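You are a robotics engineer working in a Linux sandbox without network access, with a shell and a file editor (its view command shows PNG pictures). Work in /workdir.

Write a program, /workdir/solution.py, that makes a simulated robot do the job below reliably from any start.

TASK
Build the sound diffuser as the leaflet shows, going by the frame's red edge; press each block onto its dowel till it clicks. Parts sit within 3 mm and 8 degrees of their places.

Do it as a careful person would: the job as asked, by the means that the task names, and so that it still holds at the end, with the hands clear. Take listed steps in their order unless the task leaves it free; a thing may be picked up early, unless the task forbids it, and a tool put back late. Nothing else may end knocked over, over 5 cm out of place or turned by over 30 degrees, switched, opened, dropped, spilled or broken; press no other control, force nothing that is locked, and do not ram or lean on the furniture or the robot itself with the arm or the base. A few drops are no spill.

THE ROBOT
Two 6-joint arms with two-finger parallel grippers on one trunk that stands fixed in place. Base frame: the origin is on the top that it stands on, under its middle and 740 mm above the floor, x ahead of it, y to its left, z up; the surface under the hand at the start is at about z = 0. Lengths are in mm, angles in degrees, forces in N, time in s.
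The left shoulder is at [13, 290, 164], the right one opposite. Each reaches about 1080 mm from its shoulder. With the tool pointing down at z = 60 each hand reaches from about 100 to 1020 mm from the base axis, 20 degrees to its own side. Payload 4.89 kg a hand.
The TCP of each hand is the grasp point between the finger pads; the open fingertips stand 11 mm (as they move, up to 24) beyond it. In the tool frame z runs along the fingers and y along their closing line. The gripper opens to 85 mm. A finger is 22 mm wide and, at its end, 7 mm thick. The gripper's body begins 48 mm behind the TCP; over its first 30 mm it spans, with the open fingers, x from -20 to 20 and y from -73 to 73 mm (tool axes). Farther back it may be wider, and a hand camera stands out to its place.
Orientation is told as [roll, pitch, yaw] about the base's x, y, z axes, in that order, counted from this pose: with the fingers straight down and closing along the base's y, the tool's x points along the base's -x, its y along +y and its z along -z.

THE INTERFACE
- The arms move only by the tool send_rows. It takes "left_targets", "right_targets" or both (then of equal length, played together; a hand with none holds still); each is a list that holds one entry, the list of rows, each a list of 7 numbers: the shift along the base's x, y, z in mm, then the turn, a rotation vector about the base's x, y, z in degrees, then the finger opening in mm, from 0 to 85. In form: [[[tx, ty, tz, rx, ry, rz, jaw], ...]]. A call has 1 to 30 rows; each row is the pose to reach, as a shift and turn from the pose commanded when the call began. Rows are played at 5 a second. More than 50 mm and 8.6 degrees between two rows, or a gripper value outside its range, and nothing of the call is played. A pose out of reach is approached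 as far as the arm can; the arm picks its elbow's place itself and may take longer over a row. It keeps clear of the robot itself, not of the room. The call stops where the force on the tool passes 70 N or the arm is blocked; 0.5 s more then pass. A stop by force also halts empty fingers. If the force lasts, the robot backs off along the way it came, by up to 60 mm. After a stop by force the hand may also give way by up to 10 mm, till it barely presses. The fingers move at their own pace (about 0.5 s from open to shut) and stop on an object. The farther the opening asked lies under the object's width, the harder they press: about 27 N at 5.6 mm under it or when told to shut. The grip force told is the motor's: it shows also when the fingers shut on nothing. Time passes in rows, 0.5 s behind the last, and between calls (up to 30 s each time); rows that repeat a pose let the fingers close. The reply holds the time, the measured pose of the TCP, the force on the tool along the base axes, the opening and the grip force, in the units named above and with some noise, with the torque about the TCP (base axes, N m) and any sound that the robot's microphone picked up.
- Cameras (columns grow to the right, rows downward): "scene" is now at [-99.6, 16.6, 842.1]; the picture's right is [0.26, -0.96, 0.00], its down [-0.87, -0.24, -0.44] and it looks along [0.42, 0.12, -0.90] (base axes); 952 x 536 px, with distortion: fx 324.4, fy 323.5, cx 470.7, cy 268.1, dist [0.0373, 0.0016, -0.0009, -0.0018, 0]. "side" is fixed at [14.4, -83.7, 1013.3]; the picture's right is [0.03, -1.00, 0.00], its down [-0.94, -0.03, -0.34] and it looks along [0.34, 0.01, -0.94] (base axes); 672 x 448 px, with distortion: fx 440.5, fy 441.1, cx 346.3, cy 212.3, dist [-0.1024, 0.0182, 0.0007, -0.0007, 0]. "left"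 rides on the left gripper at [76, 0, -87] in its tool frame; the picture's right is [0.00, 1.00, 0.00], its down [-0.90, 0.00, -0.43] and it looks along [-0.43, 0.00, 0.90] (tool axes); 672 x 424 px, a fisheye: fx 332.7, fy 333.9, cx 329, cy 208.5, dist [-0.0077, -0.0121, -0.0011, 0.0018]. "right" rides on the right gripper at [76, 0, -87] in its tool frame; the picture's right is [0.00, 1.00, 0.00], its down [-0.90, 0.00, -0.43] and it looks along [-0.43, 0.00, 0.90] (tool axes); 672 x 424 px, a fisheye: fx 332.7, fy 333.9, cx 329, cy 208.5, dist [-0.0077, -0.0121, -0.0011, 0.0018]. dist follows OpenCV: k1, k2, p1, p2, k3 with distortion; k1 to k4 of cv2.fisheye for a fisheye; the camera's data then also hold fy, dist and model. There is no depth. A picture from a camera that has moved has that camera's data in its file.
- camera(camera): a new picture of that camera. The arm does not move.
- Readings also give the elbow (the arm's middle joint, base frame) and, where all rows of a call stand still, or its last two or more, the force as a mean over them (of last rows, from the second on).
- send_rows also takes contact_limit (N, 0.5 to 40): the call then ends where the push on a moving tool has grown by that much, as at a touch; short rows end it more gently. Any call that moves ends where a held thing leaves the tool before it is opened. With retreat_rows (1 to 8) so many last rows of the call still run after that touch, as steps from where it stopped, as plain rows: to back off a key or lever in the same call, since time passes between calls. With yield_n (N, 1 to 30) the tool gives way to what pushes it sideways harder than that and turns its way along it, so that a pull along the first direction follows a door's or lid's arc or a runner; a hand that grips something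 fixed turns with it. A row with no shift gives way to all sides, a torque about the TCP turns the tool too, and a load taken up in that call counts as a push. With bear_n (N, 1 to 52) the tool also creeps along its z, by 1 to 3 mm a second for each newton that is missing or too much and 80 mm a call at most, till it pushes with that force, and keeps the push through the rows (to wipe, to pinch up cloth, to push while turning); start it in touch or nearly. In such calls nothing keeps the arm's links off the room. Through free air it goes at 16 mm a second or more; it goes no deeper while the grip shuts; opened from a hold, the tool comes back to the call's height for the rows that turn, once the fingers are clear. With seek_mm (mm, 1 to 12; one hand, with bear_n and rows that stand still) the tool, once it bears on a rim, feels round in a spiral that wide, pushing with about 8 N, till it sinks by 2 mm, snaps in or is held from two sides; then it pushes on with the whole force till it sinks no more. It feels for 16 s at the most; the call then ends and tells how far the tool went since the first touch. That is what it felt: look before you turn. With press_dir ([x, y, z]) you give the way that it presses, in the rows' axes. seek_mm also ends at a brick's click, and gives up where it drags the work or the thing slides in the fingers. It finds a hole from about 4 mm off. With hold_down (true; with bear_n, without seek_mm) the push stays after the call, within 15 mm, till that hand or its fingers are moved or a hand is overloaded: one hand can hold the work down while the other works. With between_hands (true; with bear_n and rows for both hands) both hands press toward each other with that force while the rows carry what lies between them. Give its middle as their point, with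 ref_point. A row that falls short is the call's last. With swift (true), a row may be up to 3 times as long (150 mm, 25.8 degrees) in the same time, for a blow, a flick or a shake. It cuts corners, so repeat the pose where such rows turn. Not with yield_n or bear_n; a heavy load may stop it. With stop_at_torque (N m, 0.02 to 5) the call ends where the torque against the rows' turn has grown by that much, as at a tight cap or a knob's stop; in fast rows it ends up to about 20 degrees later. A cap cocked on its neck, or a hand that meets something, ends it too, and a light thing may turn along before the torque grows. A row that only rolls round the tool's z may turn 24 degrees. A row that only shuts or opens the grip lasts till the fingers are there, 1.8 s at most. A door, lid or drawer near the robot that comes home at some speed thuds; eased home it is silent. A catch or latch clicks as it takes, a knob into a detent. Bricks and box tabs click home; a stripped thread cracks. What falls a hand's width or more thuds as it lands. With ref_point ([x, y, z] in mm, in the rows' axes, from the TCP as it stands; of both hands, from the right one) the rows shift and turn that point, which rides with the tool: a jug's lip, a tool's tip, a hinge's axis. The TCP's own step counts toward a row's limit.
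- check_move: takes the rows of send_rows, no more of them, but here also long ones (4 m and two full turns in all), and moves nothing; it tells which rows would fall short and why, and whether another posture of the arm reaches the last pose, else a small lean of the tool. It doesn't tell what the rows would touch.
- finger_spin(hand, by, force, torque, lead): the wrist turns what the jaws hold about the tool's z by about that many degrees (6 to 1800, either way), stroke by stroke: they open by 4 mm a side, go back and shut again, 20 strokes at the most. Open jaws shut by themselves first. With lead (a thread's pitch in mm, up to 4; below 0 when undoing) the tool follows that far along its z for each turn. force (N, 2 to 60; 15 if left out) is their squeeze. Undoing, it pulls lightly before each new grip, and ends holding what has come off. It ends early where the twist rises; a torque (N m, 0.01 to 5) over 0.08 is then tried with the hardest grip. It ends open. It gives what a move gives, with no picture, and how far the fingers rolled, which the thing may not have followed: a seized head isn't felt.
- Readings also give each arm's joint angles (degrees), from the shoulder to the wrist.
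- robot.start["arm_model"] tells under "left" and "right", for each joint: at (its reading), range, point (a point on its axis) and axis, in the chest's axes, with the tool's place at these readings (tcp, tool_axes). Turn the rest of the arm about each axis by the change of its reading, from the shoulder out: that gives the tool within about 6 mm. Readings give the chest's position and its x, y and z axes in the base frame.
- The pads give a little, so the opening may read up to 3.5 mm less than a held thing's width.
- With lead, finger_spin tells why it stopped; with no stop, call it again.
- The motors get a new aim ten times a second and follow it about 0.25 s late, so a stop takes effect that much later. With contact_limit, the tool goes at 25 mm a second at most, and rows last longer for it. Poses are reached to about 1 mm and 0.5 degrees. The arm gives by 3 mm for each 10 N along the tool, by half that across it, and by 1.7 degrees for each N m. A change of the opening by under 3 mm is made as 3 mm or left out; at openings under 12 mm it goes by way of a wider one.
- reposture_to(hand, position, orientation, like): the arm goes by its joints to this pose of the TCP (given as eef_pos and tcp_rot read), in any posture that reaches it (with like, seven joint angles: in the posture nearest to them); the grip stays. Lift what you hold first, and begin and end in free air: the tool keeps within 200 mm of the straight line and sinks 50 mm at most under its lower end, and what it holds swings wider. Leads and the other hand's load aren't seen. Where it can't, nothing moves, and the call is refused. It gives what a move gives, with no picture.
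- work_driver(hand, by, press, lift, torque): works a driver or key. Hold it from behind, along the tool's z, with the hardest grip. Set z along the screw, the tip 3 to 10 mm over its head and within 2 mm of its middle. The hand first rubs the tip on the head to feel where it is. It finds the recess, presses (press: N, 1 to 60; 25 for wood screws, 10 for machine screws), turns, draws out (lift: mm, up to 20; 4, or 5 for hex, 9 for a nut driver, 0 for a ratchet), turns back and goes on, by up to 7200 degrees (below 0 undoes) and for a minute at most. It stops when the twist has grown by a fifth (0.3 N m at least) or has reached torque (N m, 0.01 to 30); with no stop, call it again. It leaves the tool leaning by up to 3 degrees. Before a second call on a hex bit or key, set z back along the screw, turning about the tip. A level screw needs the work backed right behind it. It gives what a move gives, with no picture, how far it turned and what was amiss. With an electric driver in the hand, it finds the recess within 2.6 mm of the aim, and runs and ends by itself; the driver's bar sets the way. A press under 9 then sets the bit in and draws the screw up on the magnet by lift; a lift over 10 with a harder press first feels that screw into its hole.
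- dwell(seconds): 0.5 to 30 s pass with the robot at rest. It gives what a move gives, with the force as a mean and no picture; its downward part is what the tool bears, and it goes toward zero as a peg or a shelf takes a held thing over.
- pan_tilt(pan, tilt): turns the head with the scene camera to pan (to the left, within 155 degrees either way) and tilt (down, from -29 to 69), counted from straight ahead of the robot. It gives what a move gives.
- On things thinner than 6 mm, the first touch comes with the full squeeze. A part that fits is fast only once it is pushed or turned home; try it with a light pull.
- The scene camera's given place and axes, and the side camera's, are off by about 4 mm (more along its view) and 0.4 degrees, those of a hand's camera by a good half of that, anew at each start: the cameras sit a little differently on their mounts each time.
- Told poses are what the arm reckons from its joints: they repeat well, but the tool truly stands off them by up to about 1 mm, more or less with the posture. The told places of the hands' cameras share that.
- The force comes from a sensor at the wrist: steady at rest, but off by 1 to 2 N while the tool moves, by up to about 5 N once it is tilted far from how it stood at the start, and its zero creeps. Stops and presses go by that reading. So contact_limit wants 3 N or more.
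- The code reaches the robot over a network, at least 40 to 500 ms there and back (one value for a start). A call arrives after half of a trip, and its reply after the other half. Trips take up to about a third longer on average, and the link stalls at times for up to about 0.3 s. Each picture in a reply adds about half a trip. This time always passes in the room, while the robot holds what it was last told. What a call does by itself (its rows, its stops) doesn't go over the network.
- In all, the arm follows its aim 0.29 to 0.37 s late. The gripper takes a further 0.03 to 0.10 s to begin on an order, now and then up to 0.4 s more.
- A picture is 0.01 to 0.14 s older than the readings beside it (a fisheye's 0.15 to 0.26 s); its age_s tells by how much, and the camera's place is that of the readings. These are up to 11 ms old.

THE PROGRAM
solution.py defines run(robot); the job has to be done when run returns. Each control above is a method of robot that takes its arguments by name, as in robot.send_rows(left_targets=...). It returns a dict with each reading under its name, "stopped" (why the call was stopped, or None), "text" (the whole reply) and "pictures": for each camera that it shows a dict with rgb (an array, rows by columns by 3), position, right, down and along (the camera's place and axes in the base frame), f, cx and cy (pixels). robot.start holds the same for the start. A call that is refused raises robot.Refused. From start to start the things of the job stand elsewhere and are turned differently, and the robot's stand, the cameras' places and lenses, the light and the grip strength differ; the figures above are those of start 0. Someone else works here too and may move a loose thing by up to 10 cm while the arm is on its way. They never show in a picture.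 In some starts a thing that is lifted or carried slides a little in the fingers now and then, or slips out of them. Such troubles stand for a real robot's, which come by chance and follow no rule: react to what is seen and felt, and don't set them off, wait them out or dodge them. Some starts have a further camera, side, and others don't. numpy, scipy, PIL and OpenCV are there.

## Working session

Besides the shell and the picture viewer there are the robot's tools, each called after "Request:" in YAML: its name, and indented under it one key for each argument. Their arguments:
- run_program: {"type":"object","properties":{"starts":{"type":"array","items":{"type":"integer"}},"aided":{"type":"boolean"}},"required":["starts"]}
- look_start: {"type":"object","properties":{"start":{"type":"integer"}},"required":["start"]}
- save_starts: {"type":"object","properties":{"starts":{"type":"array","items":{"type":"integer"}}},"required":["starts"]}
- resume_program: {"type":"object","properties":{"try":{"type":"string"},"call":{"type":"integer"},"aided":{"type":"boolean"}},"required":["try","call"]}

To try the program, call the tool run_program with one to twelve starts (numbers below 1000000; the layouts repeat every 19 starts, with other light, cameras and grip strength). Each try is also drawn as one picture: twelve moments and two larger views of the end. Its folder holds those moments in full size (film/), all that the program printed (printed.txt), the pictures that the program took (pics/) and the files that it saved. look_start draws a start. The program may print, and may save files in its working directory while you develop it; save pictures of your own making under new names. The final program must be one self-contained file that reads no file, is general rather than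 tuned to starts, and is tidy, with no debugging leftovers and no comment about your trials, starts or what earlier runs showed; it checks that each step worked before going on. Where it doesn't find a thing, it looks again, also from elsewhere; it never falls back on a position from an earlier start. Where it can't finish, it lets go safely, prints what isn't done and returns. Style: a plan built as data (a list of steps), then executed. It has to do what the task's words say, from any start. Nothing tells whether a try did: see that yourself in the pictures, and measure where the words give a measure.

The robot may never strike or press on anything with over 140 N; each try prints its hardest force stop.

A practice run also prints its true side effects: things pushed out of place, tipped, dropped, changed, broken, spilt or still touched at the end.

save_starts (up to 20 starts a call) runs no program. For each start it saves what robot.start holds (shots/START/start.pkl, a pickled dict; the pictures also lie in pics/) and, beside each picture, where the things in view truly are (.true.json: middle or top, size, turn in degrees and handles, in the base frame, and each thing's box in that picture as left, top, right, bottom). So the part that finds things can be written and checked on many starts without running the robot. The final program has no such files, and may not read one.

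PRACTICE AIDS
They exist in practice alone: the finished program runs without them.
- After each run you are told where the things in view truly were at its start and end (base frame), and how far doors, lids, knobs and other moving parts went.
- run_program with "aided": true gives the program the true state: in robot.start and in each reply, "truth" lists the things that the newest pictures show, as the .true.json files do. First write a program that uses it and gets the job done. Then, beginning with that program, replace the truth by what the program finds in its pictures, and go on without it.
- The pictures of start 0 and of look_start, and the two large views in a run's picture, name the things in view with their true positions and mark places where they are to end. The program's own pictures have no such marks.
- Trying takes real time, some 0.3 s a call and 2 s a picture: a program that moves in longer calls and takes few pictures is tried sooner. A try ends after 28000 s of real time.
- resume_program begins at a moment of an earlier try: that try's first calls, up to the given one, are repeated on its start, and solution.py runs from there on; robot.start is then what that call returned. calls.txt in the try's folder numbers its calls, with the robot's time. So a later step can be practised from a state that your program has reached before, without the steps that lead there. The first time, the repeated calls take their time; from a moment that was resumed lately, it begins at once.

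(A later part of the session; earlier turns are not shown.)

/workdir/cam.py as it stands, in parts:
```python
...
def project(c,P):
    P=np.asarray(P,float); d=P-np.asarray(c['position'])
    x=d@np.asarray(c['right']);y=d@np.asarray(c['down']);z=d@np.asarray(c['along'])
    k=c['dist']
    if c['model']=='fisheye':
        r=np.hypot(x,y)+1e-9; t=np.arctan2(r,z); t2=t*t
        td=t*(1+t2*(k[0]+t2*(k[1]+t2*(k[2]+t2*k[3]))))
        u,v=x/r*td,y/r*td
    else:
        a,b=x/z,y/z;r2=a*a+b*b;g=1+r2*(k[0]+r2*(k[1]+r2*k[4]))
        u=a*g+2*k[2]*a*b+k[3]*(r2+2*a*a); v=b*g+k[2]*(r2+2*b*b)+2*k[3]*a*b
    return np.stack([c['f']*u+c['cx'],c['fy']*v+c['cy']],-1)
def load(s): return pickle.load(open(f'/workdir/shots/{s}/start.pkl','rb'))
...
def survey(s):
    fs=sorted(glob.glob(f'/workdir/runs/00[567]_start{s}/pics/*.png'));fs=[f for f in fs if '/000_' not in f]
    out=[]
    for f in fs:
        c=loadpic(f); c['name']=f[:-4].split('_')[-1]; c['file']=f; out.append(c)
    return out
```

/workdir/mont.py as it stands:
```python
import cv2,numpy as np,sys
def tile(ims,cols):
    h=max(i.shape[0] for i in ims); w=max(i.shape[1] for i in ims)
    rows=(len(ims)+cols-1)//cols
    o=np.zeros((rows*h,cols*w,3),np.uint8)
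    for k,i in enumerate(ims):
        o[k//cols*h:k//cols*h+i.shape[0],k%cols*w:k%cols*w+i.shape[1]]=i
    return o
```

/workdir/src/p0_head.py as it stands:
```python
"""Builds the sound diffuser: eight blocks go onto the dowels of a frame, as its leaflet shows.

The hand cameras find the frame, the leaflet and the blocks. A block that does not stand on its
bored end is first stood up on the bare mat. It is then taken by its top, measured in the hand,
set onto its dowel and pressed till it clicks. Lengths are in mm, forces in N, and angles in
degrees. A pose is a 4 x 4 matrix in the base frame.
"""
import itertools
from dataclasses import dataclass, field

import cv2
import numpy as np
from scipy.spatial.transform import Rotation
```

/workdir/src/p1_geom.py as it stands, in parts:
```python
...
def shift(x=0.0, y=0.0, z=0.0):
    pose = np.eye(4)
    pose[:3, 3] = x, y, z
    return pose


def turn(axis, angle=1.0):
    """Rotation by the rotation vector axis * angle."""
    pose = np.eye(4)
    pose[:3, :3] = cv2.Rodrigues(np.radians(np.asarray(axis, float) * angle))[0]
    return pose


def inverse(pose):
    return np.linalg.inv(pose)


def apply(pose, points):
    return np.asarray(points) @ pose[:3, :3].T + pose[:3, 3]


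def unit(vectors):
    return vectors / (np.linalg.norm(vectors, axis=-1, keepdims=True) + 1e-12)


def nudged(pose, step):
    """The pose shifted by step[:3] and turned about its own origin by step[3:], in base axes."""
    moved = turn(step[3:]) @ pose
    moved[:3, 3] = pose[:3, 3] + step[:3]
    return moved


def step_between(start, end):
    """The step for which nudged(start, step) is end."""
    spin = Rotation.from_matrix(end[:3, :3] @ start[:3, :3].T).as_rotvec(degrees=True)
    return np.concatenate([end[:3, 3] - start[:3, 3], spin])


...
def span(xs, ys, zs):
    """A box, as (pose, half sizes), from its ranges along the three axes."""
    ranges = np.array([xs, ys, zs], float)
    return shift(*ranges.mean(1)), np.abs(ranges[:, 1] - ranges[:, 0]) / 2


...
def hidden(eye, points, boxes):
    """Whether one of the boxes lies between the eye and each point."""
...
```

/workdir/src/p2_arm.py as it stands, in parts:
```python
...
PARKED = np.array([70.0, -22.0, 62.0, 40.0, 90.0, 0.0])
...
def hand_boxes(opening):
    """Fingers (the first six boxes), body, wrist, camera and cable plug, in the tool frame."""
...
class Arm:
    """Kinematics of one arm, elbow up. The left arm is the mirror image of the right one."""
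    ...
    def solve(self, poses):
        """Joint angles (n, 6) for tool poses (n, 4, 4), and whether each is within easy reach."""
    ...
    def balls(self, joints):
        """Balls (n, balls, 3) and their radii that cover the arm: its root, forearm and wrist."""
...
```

View /workdir/v/a.png

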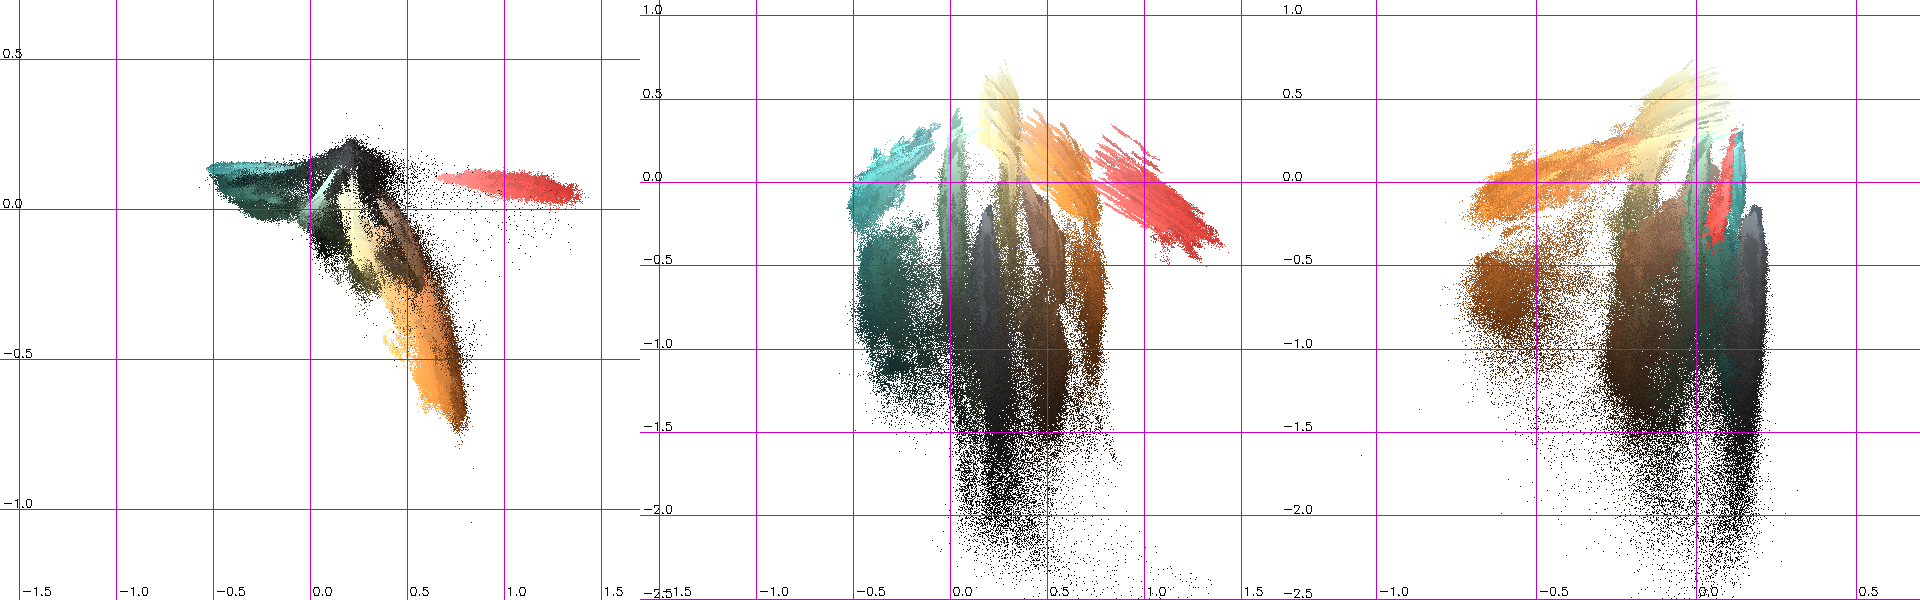

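```bash
cd /workdir/src; cat > p3_see.py <<'E'
# ---------------------------------------------------------------- pictures

UNKNOWN, MAT, BOARD, PAPER, RED, CREAM, ORANGE, TEAL, BROWN = range(9)


@dataclass(eq=False)
class Camera:
    """What is learnt about a camera: how it truly sits on its mount, and how it shows the mat."""
    slack: np.ndarray
    mount: np.ndarray = field(default_factory=lambda: np.eye(4))
    mat: np.ndarray = None


def colour_labels(rgb, camera):
    """Sorts the pixels by redness, blueness and brightness, each counted from the green mat's."""
    logs = np.log(cv2.GaussianBlur(rgb, (0, 0), 0.8) + 8)
    tone = np.stack([logs[..., 0] - logs[..., 1], logs[..., 2] - logs[..., 1], logs.mean(-1)], -1)
    few = tone[::3, ::3].reshape(-1, 3)
    if camera.mat is None:
        camera.mat = np.median(few[(few[:, 0] < -0.1) & (few[:, 1] < 0.03) & (few[:, 2] > 4.1)], 0)
    green = few[(np.abs(few[:, :2] - camera.mat[:2]) < 0.05).all(1) & (few[:, 2] > 4.1)]
    mat = np.median(green, 0) if len(green) > 0.04 * len(few) else camera.mat
    red, blue, light = np.moveaxis(tone - mat, -1, 0)
    rules = [(light < -1.9, UNKNOWN),
             ((red - 0.7 * blue < -0.115) & (red < -0.02), TEAL),
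             (red + 0.5 * np.abs(blue) < 0.125, MAT),
             ((red > 0.63) & (blue > -0.1), RED),
             ((red < 0.35) & (blue > 0.05) & (light < -0.15), BOARD),
             ((red < 0.35) & (blue > 0.05), PAPER),
             ((red + 0.4 * blue < 0.315) & (light < -1.25), UNKNOWN),
             ((red + 0.4 * blue < 0.315) & (red < 0.47), CREAM),
             ((red - blue > 0.92) | (light > 0.02), ORANGE)]
    return np.select(*zip(*rules), default=BROWN).astype(np.uint8)


class View:
    """A picture with its camera's geometry and a colour label for each pixel."""

    def __init__(self, picture, camera):
        self.camera = camera
        self.rgb = np.asarray(picture["rgb"], np.float32)
        self.labels = colour_labels(self.rgb, camera)
        self.told = shift(*picture["position"])
        self.told[:3, :3] = np.transpose([picture["right"], picture["down"], picture["along"]])
        self.focal = np.array([picture["f"], picture.get("fy", picture["f"])])
        self.centre = np.array([picture["cx"], picture["cy"]])
        self.dist = np.append(picture.get("dist", []), np.zeros(5))[:5]
        self.fisheye = picture.get("model") == "fisheye"

    @property
    def pose(self):
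        return self.told @ self.camera.mount

    @property
    def eye(self):
        return self.pose[:3, 3]

    def project(self, points):
        pose, k = self.pose, self.dist
        x, y, z = np.moveaxis((points - pose[:3, 3]) @ pose[:3, :3], -1, 0)
        if self.fisheye:
            radius = np.hypot(x, y) + 1e-9
            angle = np.arctan2(radius, z)
            gain = angle * np.polyval([k[3], k[2], k[1], k[0], 1], angle ** 2) / radius
            u, v, sharp = x * gain, y * gain, angle < 1.02
        else:
            x, y, sharp = x / np.maximum(z, 1), y / np.maximum(z, 1), z > 1
            square = x * x + y * y
            gain = np.polyval([k[4], k[1], k[0], 1], square)
            u = x * gain + 2 * k[2] * x * y + k[3] * (square + 2 * x * x)
            v = y * gain + 2 * k[3] * x * y + k[2] * (square + 2 * y * y)
        return np.where(sharp[..., None], np.stack([u, v], -1) * self.focal + self.centre, -9.0)

    def labels_at(self, pixels):
        height, width = self.labels.shape
        u, v = np.moveaxis(np.rint(np.clip(pixels, -1, 9999)).astype(int), -1, 0)
        inside = (u >= 0) & (u < width) & (v >= 0) & (v < height)
        return np.where(inside, self.labels[v * inside, u * inside], UNKNOWN)

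    def colours_at(self, pixels):
        grid = pixels.reshape(len(pixels), -1, 2).astype(np.float32)
        colours = cv2.remap(self.rgb, grid, None, cv2.INTER_CUBIC, borderMode=cv2.BORDER_REPLICATE)
        return colours.reshape(pixels.shape[:-1] + (3,))

    def blank(self, boxes, balls, radii):
        """Marks as unknown the pixels that show these parts of the robot."""
        height, width = self.labels.shape
        v, u = np.mgrid[1.5:height:4, 1.5:width:4]
        pixels = np.stack([u, v], -1).reshape(-1, 1, 2)
        matrix = np.array([[self.focal[0], 0, self.centre[0]], [0, self.focal[1], self.centre[1]], [0, 0, 1]])
        undistort = cv2.fisheye.undistortPoints if self.fisheye else cv2.undistortPoints
        flat = undistort(pixels, matrix, self.dist[:4] if self.fisheye else self.dist)[:, 0]
        rays = unit(np.column_stack([flat, np.ones(len(flat))])) @ self.pose[:3, :3].T
        away = balls - self.eye
        grazing = np.sqrt(np.maximum((away ** 2).sum(1) - radii ** 2, 0))
        covered = (rays @ away.T > grazing).any(1) | hidden(self.eye, self.eye + 300 * rays, boxes)
        mask = cv2.resize(covered.reshape(v.shape).astype(np.uint8), (width, height),
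                          interpolation=cv2.INTER_NEAREST)
        self.labels[mask > 0] = UNKNOWN


# ---------------------------------------------------------------- models of the things

WIDTH = 45.0
HEIGHTS = {"cream": 40.0, "orange": 68.0, "teal": 96.0, "brown": 124.0}
SHADES = {"cream": (CREAM, PAPER), "orange": (ORANGE,), "teal": (TEAL,), "brown": (BROWN,)}
FRAME_HALF, PITCH, FLOOR_TOP, RIM_TOP, DOWEL_TOP = 90.0, 46.5, 15.0, 23.0, 35.0
BOARD_TOP = 8.0
SHEET_HALF, SHEET_LENGTH, SHEET_LEAN = 210.0, 297.0, 27.0


def box_edges(box, pace):
    """Points along a box's edges, with the edge's direction and the normals of its two faces."""
    pose, half = box
    rows = []
    for axis, sides in itertools.product(range(3), itertools.product((-1, 1), repeat=2)):
        faces = np.delete(np.eye(3), axis, 0) * np.array(sides)[:, None]
        for along in np.linspace(3 - half[axis], half[axis] - 3, int(2 * half[axis] / pace)):
            point = (faces * half).sum(0) + np.eye(3)[axis] * along
            rows.append([apply(pose, point), pose[:3, axis], *(faces @ pose[:3, :3].T)])
    return np.array(rows)


class Thing:
    """A rigid thing: its pose, its edges, its colours, and the boxes that it takes up."""

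    def __init__(self, name, shades, edges, parts, slack):
        self.name, self.shades, self.edges, self.parts = name, shades, edges, parts
        self.slack = np.array(slack, float)
        self.pose = None

    def boxes(self):
        return [] if self.pose is None else [(self.pose @ pose, half) for pose, half in self.parts]


class Block(Thing):
    """Its origin is its middle; its z runs from the bored end to the top once bore_known is set."""

    def __init__(self, colour):
        self.colour, self.height = colour, HEIGHTS[colour]
        self.half = np.array([WIDTH, WIDTH, self.height]) / 2
        body = (np.eye(4), self.half)
        super().__init__(f"{colour} block", SHADES[colour], box_edges(body, 5.0), [body], [8] * 3 + [8] * 3)
        self.bore_known = False
        self.seat = None


def new_frame():
    """Its origin is under its middle, on the table; its x points away from the red edge."""
    outer = (-FRAME_HALF, FRAME_HALF)
    return Thing("frame", (CREAM, PAPER, RED), box_edges(span(outer, outer, (0, RIM_TOP)), 7.0),
                 [span(outer, outer, (0, RIM_TOP)), span((-52, 52), (-52, 52), (0, DOWEL_TOP))],
                 [15, 15, 0.3, 0.05, 0.05, 8])


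def new_leaflet():
    """Its origin is the middle of its lower edge; its x points away from the reader."""
    across, top = (-SHEET_HALF, SHEET_HALF), turn(Y, SHEET_LEAN) @ shift(z=SHEET_LENGTH)
    pose, half = span((0, 1), across, (0, SHEET_LENGTH))
    sheet = (turn(Y, SHEET_LEAN) @ pose, half)
    return Thing("leaflet", (PAPER,), box_edges(sheet, 14.0),
                 [sheet, span((top[0, 3], top[0, 3] + 62), across, (0, top[2, 3]))],
                 [20, 20, 0.3, 0.05, 0.05, 5])


# ---------------------------------------------------------------- fitting models to pictures

def visible_edges(view, thing, screens):
    """Edge points in sight, with outward directions across the view, mm per pixel and outline flags."""
    points = apply(thing.pose, thing.edges[:, 0])
    along, first, second = np.moveaxis(thing.edges[:, 1:] @ thing.pose[:3, :3].T, 1, 0)
    sight = view.eye - points
    facing = np.stack([(unit(sight) * first).sum(1), (unit(sight) * second).sum(1)])
    across = np.cross(unit(sight), along)
    keep = (facing.max(0) > 0.03) & (np.linalg.norm(across, axis=1) > 0.25)
    keep &= (facing.min(0) < 0) | (facing.min(0) > 0.15)
    keep &= view.labels_at(view.project(points)) != UNKNOWN
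    keep[keep] = ~hidden(view.eye, (points + 3 * unit(sight))[keep], screens)
    across = unit(across) * np.sign((across * (first + second)).sum(1))[:, None]
    scale = np.linalg.norm(sight, axis=1) / view.focal[0]
    return points[keep], along[keep], across[keep], scale[keep], facing.min(0)[keep] < 0


def edge_offsets(view, thing, screens, reach):
    """How many pixels the picture's edges lie off the model's: by colour for a wide reach, else by contrast."""
    points, along, across, scale, outline = visible_edges(view, thing, screens)
    if len(points) < 4:
        return None
    if reach > 3:
        ticks = np.arange(-reach - 3.0, reach + 4.0)
        labels = view.labels_at(view.project(points[:, None] + (across * scale[:, None])[:, None] * ticks[:, None]))
        own, other = np.isin(labels, thing.shades), ~np.isin(labels, thing.shades + (UNKNOWN,))
        inner = sum(own[:, k:k - 5 or None] for k in range(3))
        outer = sum(other[:, k:k - 5 or None] for k in range(3, 6))
        marks = ticks[2:-3] + 0.5
        merit = inner + outer - 1.5 * np.abs(marks) / reach
        best = merit.argmax(1)
        offsets, good = marks[best], outline & ((inner + outer)[np.arange(len(best)), best] >= 5)
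    else:
        ticks = np.arange(-reach - 1.0, reach + 1.1, 0.5)
        grid = ticks[:, None, None] * across[:, None, None] + np.array([-1.5, 0, 1.5])[:, None] * along[:, None, None]
        colours = view.colours_at(view.project(points[:, None, None] + grid * scale[:, None, None, None])).mean(2)
        slope = np.linalg.norm(colours[:, 2:] - colours[:, :-2], axis=-1)
        marks, rows = ticks[2:-2], np.arange(len(points))
        left, middle, right = slope[:, :-2], slope[:, 1:-1], slope[:, 2:]
        merit = middle * ((middle >= left) & (middle > right)) * np.exp(-0.5 * (marks / reach) ** 2)
        best = merit.argmax(1)
        left, middle, right = left[rows, best], middle[rows, best], right[rows, best]
        offsets = marks[best] + 0.25 * (right - left) / np.maximum(2 * middle - left - right, 1e-3)
        good = merit[rows, best] > 6
    return points[good], (across / scale[:, None])[good], offsets[good]


def motion_terms(points, gains, origin):
    """Pixels of edge movement for each mm and each degree that the points move about the origin."""
    return np.hstack([gains, np.radians(np.cross(points - origin, gains))])


def fit(things, views, reaches, others=(), cameras=(), slack=None):
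    """Moves the things, and the cameras on their mounts, till the edges match the pictures."""
    anchors = [thing.pose for thing in things]
    weights = np.concatenate([thing.slack if slack is None else slack for thing in things]
                             + [camera.slack for camera in cameras]) ** -2.0
    for reach in reaches:
        terms, offsets = [np.zeros((0, len(weights)))], [np.zeros(0)]
        for (index, thing), view in itertools.product(enumerate(things), views):
            screens = [other.boxes()[0] for other in {*things, *others} - {thing} if other.pose is not None]
            found = edge_offsets(view, thing, screens, reach)
            if found is None:
                continue
            points, gains, offset = found
            term = np.zeros((len(points), len(weights)))
            term[:, 6 * index:6 * index + 6] = motion_terms(points, gains, thing.pose[:3, 3])
            if view.camera in cameras:
                column = 6 * (len(things) + cameras.index(view.camera))
                term[:, column:column + 6] = -motion_terms(apply(inverse(view.pose), points),
                                                           gains @ view.pose[:3, :3], 0)
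            terms.append(term)
            offsets.append(offset)
        terms, offsets = np.vstack(terms), np.concatenate(offsets)
        back = np.concatenate([step_between(thing.pose, anchor) for thing, anchor in zip(things, anchors)]
                              + [step_between(camera.mount, np.eye(4)) for camera in cameras])
        step = np.zeros(len(weights))
        for spread in (0.8, 0.5, 0.3):
            trust = 0.3 / (1 + ((offsets - terms @ step) / (spread * reach)) ** 2)
            step = np.linalg.solve(terms.T @ (terms * trust[:, None]) + np.diag(weights),
                                   terms.T @ (offsets * trust) + weights * back)
        for thing, part in zip(things, step.reshape(-1, 6)):
            thing.pose = nudged(thing.pose, part)
        for camera, part in zip(cameras, step.reshape(-1, 6)[len(things):]):
            camera.mount = nudged(camera.mount, part)


def support(thing, views, others=(), margin=1.5):
    """The share of the outline that has the thing's colour inside and not outside; and the points judged."""
    others = [other for other in others if other is not thing and other.pose is not None]
    screens = [other.boxes()[0] for other in others]
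    alike = [other.boxes()[0] for other in others if set(other.shades) & set(thing.shades)]
    agree = judged = 0
    for view in views:
        points, _, across, scale, outline = visible_edges(view, thing, screens)
        points, across = points[outline], (across * (margin + 1.5 * scale[:, None]))[outline]
        inner, outer = (view.labels_at(view.project(points + side * across)) for side in (-1, 1))
        clear = (inner != UNKNOWN) & ~hidden(view.eye, points - across, screens)
        clear &= ~hidden(view.eye, view.eye + 3 * (points + across - view.eye), alike)
        agree += (clear & np.isin(inner, thing.shades) & ~np.isin(outer, thing.shades)).sum()
        judged += clear.sum()
    return agree / max(judged, 1), judged


E
cd ..; cat src/p0_head.py src/p1_geom.py src/p2_arm.py src/p3_see.py > lib.py; cat > tl.py <<'E'
from lib import *
import cam
from mont import tile
np.set_printoptions(precision=2,suppress=True,linewidth=170)
PAL=np.array([[0,0,0],[90,160,90],[90,70,70],[255,255,255],[0,0,255],[150,230,250],[0,130,255],[200,200,0],[30,60,120]],np.uint8)
def mkview(c,cams,arms,opening=85):
    v=View(c,cams[c['name']]); v.name=c['name']; v.file=c.get('file')
    boxes=[];J={n:PARKED for n in arms}
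    if c['name']!='scene':
        C=shift(76,0,-87); C[:3,:3]=np.transpose([[0,1,0],[-.903,0,-.4297],[-.4297,0,.903]])
        tool=v.told@inverse(C); v.tool=tool
        boxes=[(tool@p,h) for p,h in hand_boxes(opening)[:7]]
        J[c['name']]=arms[c['name']].solve([tool])[0][0]
    B=[arms[n].balls(J[n][None])[0] for n in arms]
    v.blank(boxes,np.vstack([b[0][0] for b in B]),np.concatenate([b[1] for b in B]))
    return v
def newcams():
    return {n:Camera(np.array([2.5,2.5,4,.25,.25,.25])*(1.6 if n=='scene' else 1)) for n in('left','right','scene')}
def getviews(s):
    st=cam.load(s); arms={n:Arm(n,st) for n in('left','right')}; cams=newcams()
    return [mkview(c,cams,arms) for c in cam.survey(s)],cams
def draw(v,things,k=1,lab=False):
    im=PAL[v.labels] if lab else v.rgb[:,:,::-1].astype(np.uint8)
    im=cv2.resize(im,None,fx=k,fy=k,interpolation=cv2.INTER_CUBIC)
    for t in things:
        if t.pose is None: continue
        p=visible_edges(v,t,[o.boxes()[0] for o in things if o is not t and o.pose is not None])[0]
        for u in v.project(p): cv2.circle(im,tuple(np.rint((u+.5)*k-.5).astype(int)),1,(255,0,255),-1)
    return im
E
cat > t2.py <<'E'
from tl import *
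import time
ims=[]
for s in (2,6,13):
    t=time.time(); V,cams=getviews(s); print(time.time()-t)
    for k in (3,4,10,14): ims.append(cv2.resize(PAL[V[k].labels],(500,315),interpolation=cv2.INTER_AREA))
cv2.imwrite('v/a.png',tile(ims,4))
E
python3 t2.py
```

```text
1.0976157188415527
0.9181392192840576
0.8924365043640137
```

View /workdir/v/a.png

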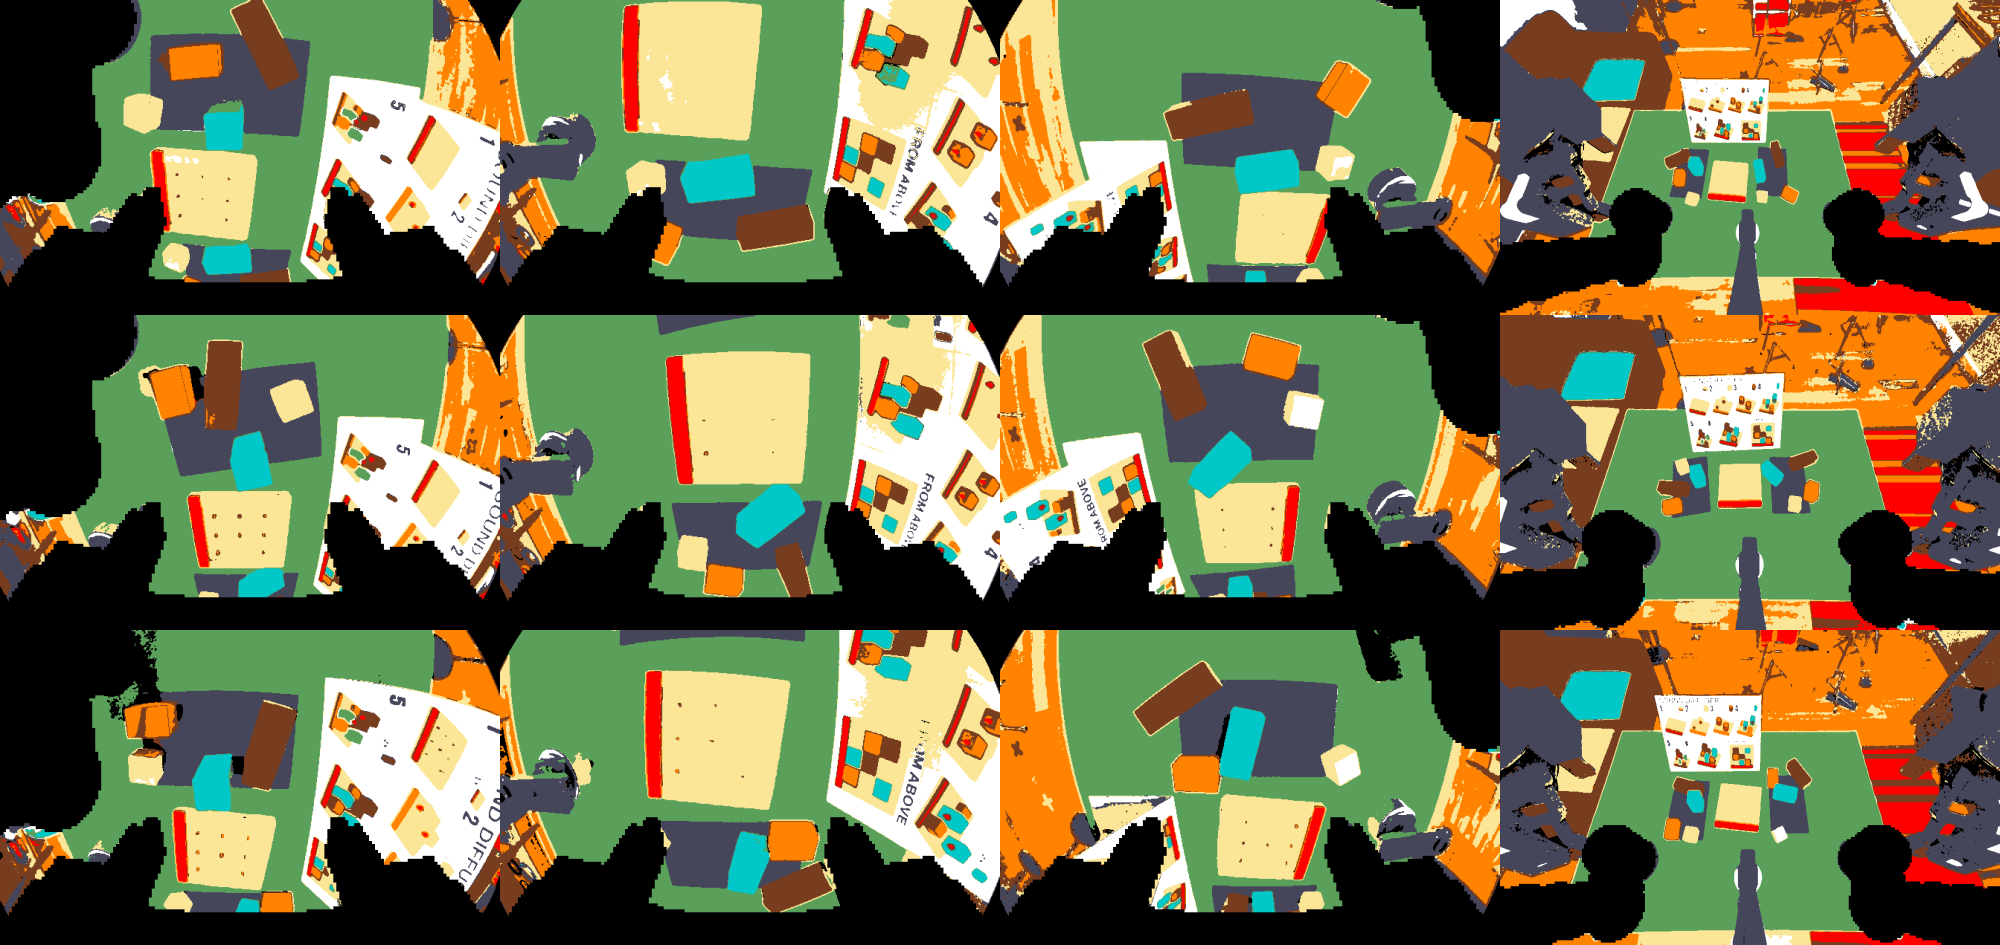

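```bash
cd /workdir && ls -la . src && cat src/p0_head.py src/p1_geom.py src/p2_arm.py
```

```text
.:
total 100
drwxr-xr-x  8 agent agent  4096 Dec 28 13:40 .
drwxr-xr-x 22 root  root   4096 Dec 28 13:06 ..
-rw-r--r--  1 agent agent  2291 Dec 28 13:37 cam.py
-rw-r--r--  1 agent agent  1246 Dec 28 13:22 exp_head.py
-rw-r--r--  1 agent agent 24564 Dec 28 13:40 lib.py
-rw-r--r--  1 agent agent   307 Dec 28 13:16 mont.py
drwxr-xr-x  2 agent agent  4096 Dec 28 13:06 pics
drwxr-xr-x 24 agent agent  4096 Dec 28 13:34 runs
drwxr-xr-x 21 agent agent  4096 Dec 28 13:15 shots
-rw-r--r--  1 agent agent 14911 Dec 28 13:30 solution.py
drwxr-xr-x  2 agent agent  4096 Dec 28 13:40 src
drwxr-xr-x  3 agent agent  4096 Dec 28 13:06 start0
-rw-r--r--  1 agent agent  1661 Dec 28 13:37 t1.py
-rw-r--r--  1 agent agent   256 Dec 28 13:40 t2.py
-rw-r--r--  1 agent agent   641 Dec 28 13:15 tab.py
-rw-r--r--  1 agent agent  1551 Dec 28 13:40 tl.py
drwxr-xr-x  2 agent agent  4096 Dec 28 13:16 v

src:
total 48
drwxr-xr-x 2 agent agent  4096 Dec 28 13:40 .
drwxr-xr-x 8 agent agent  4096 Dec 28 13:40 ..
-rw-r--r-- 1 agent agent   574 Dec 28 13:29 p0_head.py
-rw-r--r-- 1 agent agent  4235 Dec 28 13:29 p1_geom.py
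-rw-r--r-- 1 agent agent  5628 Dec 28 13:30 p2_arm.py
-rw-r--r-- 1 agent agent 14127 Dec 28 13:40 p3_see.py
-rw-r--r-- 1 agent agent  3597 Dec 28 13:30 p4_hand.py
"""Builds the sound diffuser: eight blocks go onto the dowels of a frame, as its leaflet shows.

The hand cameras find the frame, the leaflet and the blocks. A block that does not stand on its
bored end is first stood up on the bare mat. It is then taken by its top, measured in the hand,
set onto its dowel and pressed till it clicks. Lengths are in mm, forces in N, and angles in
degrees. A pose is a 4 x 4 matrix in the base frame.
"""
import itertools
from dataclasses import dataclass, field

import cv2
import numpy as np
from scipy.spatial.transform import Rotation

# ---------------------------------------------------------------- geometry

X, Y, Z = np.eye(3)
TOOL_DOWN = np.diag([-1.0, 1.0, -1.0, 1.0])


def shift(x=0.0, y=0.0, z=0.0):
    pose = np.eye(4)
    pose[:3, 3] = x, y, z
    return pose


def turn(axis, angle=1.0):
    """Rotation by the rotation vector axis * angle."""
    pose = np.eye(4)
    pose[:3, :3] = cv2.Rodrigues(np.radians(np.asarray(axis, float) * angle))[0]
    return pose


def inverse(pose):
    return np.linalg.inv(pose)


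def apply(pose, points):
    return np.asarray(points) @ pose[:3, :3].T + pose[:3, 3]


def unit(vectors):
    return vectors / (np.linalg.norm(vectors, axis=-1, keepdims=True) + 1e-12)


def nudged(pose, step):
    """The pose shifted by step[:3] and turned about its own origin by step[3:], in base axes."""
    moved = turn(step[3:]) @ pose
    moved[:3, 3] = pose[:3, 3] + step[:3]
    return moved


def step_between(start, end):
    """The step for which nudged(start, step) is end."""
    spin = Rotation.from_matrix(end[:3, :3] @ start[:3, :3].T).as_rotvec(degrees=True)
    return np.concatenate([end[:3, 3] - start[:3, 3], spin])


def distance(start, end):
    """Shift and turn between two poses."""
    step = step_between(start, end)
    return np.linalg.norm(step[:3]), np.linalg.norm(step[3:])


def raised(pose, height):
    return shift(z=height) @ pose


def line(start, end, pace=15.0):
    """Poses along the straight way from start (left out) to end."""
    step = step_between(start, end)
    count = int(max(np.linalg.norm(step[:3]) / pace, np.linalg.norm(step[3:]) / 4.0)) + 1
    return [nudged(start, step * k / count) for k in range(1, count + 1)]


def span(xs, ys, zs):
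    """A box, as (pose, half sizes), from its ranges along the three axes."""
    ranges = np.array([xs, ys, zs], float)
    return shift(*ranges.mean(1)), np.abs(ranges[:, 1] - ranges[:, 0]) / 2


def stacked(boxes):
    return np.array([box[0] for box in boxes]), np.array([box[1] for box in boxes])


def point_gaps(points, boxes):
    """Distance of each point (..., 3) from each box: (..., boxes)."""
    poses, halves = boxes
    local = np.einsum("...bi,bij->...bj", points[..., None, :] - poses[:, :3, 3], poses[:, :3, :3])
    return np.linalg.norm(np.maximum(np.abs(local) - halves, 0), axis=-1)


def box_gaps(poses, halves, boxes, reach=30.0):
    """Gap of each box in poses (..., 4, 4) from each of boxes, told up to reach: (..., boxes)."""
    halves = np.broadcast_to(halves, poses.shape[:-2] + (3,))
    rough = point_gaps(poses[..., :3, 3], boxes) - np.linalg.norm(halves, axis=-1)[..., None]
    gaps = np.full(rough.shape, reach)
    near = np.nonzero(rough < reach)
    first, size_a = poses[near[:-1]], halves[near[:-1]]
    second, size_b = boxes[0][near[-1]], boxes[1][near[-1]]
    rot = np.einsum("nki,nkj->nij", first[:, :3, :3], second[:, :3, :3])
    off = np.einsum("nki,nk->ni", first[:, :3, :3], second[:, :3, 3] - first[:, :3, 3])
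    mag = np.abs(rot)
    by_a = np.abs(off) - size_a - np.einsum("nij,nj->ni", mag, size_b)
    by_b = np.abs(np.einsum("nij,ni->nj", rot, off)) - size_b - np.einsum("nij,ni->nj", mag, size_a)
    i, j = [1, 2, 0], [2, 0, 1]
    by_edges = (np.abs(off[:, j, None] * rot[:, i] - off[:, i, None] * rot[:, j])
                - size_a[:, i, None] * mag[:, j] - size_a[:, j, None] * mag[:, i]
                - size_b[:, None, i] * mag[:, :, j] - size_b[:, None, j] * mag[:, :, i])
    sine = np.sqrt(np.maximum(1 - rot ** 2, 1e-4))
    by_edges = np.where(sine > 0.05, by_edges / sine, -np.inf).reshape(-1, 9)
    gaps[near] = np.minimum(np.concatenate([by_a, by_b, by_edges], 1).max(1), reach)
    return gaps


def hidden(eye, points, boxes):
    """Whether one of the boxes lies between the eye and each point."""
    if not boxes:
        return np.zeros(len(points), bool)
    poses, halves = stacked(boxes)
    origin = np.einsum("bi,bij->bj", eye - poses[:, :3, 3], poses[:, :3, :3])
    way = np.einsum("ni,bij->nbj", points - eye, poses[:, :3, :3]) + 1e-9
    low, high = (-halves - origin) / way, (halves - origin) / way
    enter, leave = np.minimum(low, high).max(-1), np.maximum(low, high).min(-1)
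    return ((enter < leave) & (enter < 1) & (leave > 0)).any(-1)


# ---------------------------------------------------------------- the robot's body

UPPER_ARM, FOREARM, WRIST_OFFSET, WRIST_LINK, TOOL_LENGTH = 425.0, 392.2, 134.0, 100.0, 242.0
JOINT_RANGE = np.array([[-100, 160], [-85, 100], [12, 160], [-60, 265], [18, 162], [-170, 170]])
PARKED = np.array([70.0, -22.0, 62.0, 40.0, 90.0, 0.0])
HEAD_POST = [span((-130, 75), (-55, 55), (0, 125)), span((-170, 20), (-30, 30), (125, 900))]


def fingertip(opening):
    """How far the fingertips stand beyond the TCP at this opening."""
    return np.sqrt(57.5 ** 2 - (opening / 2 - 5.7) ** 2) - 33.0


def hand_boxes(opening):
    """Fingers (the first six boxes), body, wrist, camera and cable plug, in the tool frame."""
    half, tip = opening / 2, fingertip(opening)
    boxes = []
    for side in (1, -1):
        boxes += [span((-11, 11), (side * half, side * (half + 7.5)), (tip - 38, tip)),
                  span((-11, 11), (side * half, side * (half + 14)), (tip - 44, tip - 6)),
                  span((-17, 17), (side * (half - 2), side * (half + 34)), (-60, tip - 41))]
    width = max(half + 34, 70)
    return boxes + [span((-20, 20), (-width, width), (-100, -48)),
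                    span((-39, 39), (-39, 39), (-200, -96)),
                    span((38, 101), (-17, 17), (-128, -80)),
                    span((-55, -30), (-18, 18), (-124, -80))]


class Arm:
    """Kinematics of one arm, elbow up. The left arm is the mirror image of the right one."""

    def __init__(self, name, start):
        self.name = name
        self.mirror = np.diag([1.0, 1.0 if name == "right" else -1.0, 1.0, 1.0])
        shoulder = np.add(start["arm_model"][name]["point"][0], start["chest position"])
        self.shoulder = apply(self.mirror, shoulder)

    def links(self, joints):
        """Side direction, elbow, wrist point, wrist direction and tool axes of the unmirrored arm."""
        base, lift, elbow, pitch, roll, spin = np.radians(joints).T[..., None]
        ahead, side = np.cos(base) * X + np.sin(base) * Y, np.cos(base) * Y - np.sin(base) * X

        def along(angle):
            return np.sin(angle) * ahead + np.cos(angle) * Z

        bend = self.shoulder + UPPER_ARM * along(lift)
        wrist = bend + FOREARM * along(lift + elbow)
        link = along(lift + elbow - pitch + np.pi / 2)
        tool_z = np.sin(roll) * along(lift + elbow - pitch + np.pi) + np.cos(roll) * side
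        tool_x = -np.cos(spin) * link - np.sin(spin) * np.cross(tool_z, link)
        return side, bend, wrist, link, np.stack([tool_x, np.cross(tool_z, tool_x), tool_z], -1)

    def poses(self, joints):
        """Tool poses (n, 4, 4) for joint angles (n, 6)."""
        side, _, wrist, link, axes = self.links(joints)
        poses = np.tile(np.eye(4), (len(axes), 1, 1))
        poses[:, :3, :3] = axes
        poses[:, :3, 3] = wrist + WRIST_OFFSET * side + WRIST_LINK * link + TOOL_LENGTH * axes[..., 2]
        return self.mirror @ poses @ self.mirror

    def solve(self, poses):
        """Joint angles (n, 6) for tool poses (n, 4, 4), and whether each is within easy reach."""
        poses = self.mirror @ np.asarray(poses) @ self.mirror
        tool_x, tool_z = poses[:, :3, 0], poses[:, :3, 2]
        centre = poses[:, :3, 3] - TOOL_LENGTH * tool_z - self.shoulder
        radius = np.maximum(np.hypot(centre[:, 0], centre[:, 1]), WRIST_OFFSET)
        base = np.arctan2(centre[:, 1], centre[:, 0]) - np.arcsin(WRIST_OFFSET / radius)
        ahead = np.outer(np.cos(base), X) + np.outer(np.sin(base), Y)
        roll = np.arccos(np.clip((tool_z * np.cross(Z, ahead)).sum(1), -1, 1))
        lean = np.arctan2((tool_z * ahead).sum(1), tool_z[:, 2]) % (2 * np.pi) - np.pi / 2
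        link = np.sin(lean)[:, None] * ahead + np.outer(np.cos(lean), Z)
        wrist = centre - WRIST_LINK * link
        out, up = (wrist * ahead).sum(1), wrist[:, 2]
        cosine = (out ** 2 + up ** 2 - UPPER_ARM ** 2 - FOREARM ** 2) / (2 * UPPER_ARM * FOREARM)
        elbow = np.arccos(np.clip(cosine, -1, 1))
        lift = np.arctan2(out, up) - np.arctan2(FOREARM * np.sin(elbow), UPPER_ARM + FOREARM * np.cos(elbow))
        spin = np.arctan2(-(tool_x * np.cross(tool_z, link)).sum(1), -(tool_x * link).sum(1))
        joints = np.degrees(np.stack([base, lift, elbow, lift + elbow - lean + np.pi / 2, roll, spin], 1))
        within = ((joints > JOINT_RANGE[:, 0]) & (joints < JOINT_RANGE[:, 1])).all(1)
        return joints, within & (radius > WRIST_OFFSET + 45)

    def balls(self, joints):
        """Balls (n, balls, 3) and their radii that cover the arm: its root, forearm and wrist."""
        side, bend, wrist, link, axes = self.links(joints)
        shoulder = np.broadcast_to(self.shoulder, side.shape)
        knee = wrist + WRIST_OFFSET * side
        head = knee + WRIST_LINK * link

        def chain(*rods):
            centres = [start + (end - start) * k for start, end, _, count in rods
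                       for k in np.linspace(0, 1, count)]
            radii = [radius for _, _, radius, count in rods for _ in range(count)]
            return np.stack(centres, 1) * np.diag(self.mirror)[:3], np.array(radii, float)

        return (chain((shoulder - 130 * Z, shoulder + 15 * Z, 72, 4),
                      (shoulder + 75 * side, shoulder + 155 * side, 68, 3),
                      (shoulder + 138 * side, bend + 138 * side, 55, 9)),
                chain((bend + 155 * side, bend, 66, 4), (bend + 7 * side, wrist + 7 * side, 48, 9)),
                chain((wrist - 15 * side, knee, 50, 4), (knee - 20 * link, head, 50, 3),
                      (head - 20 * axes[..., 2], head + 60 * axes[..., 2], 50, 3)))
```

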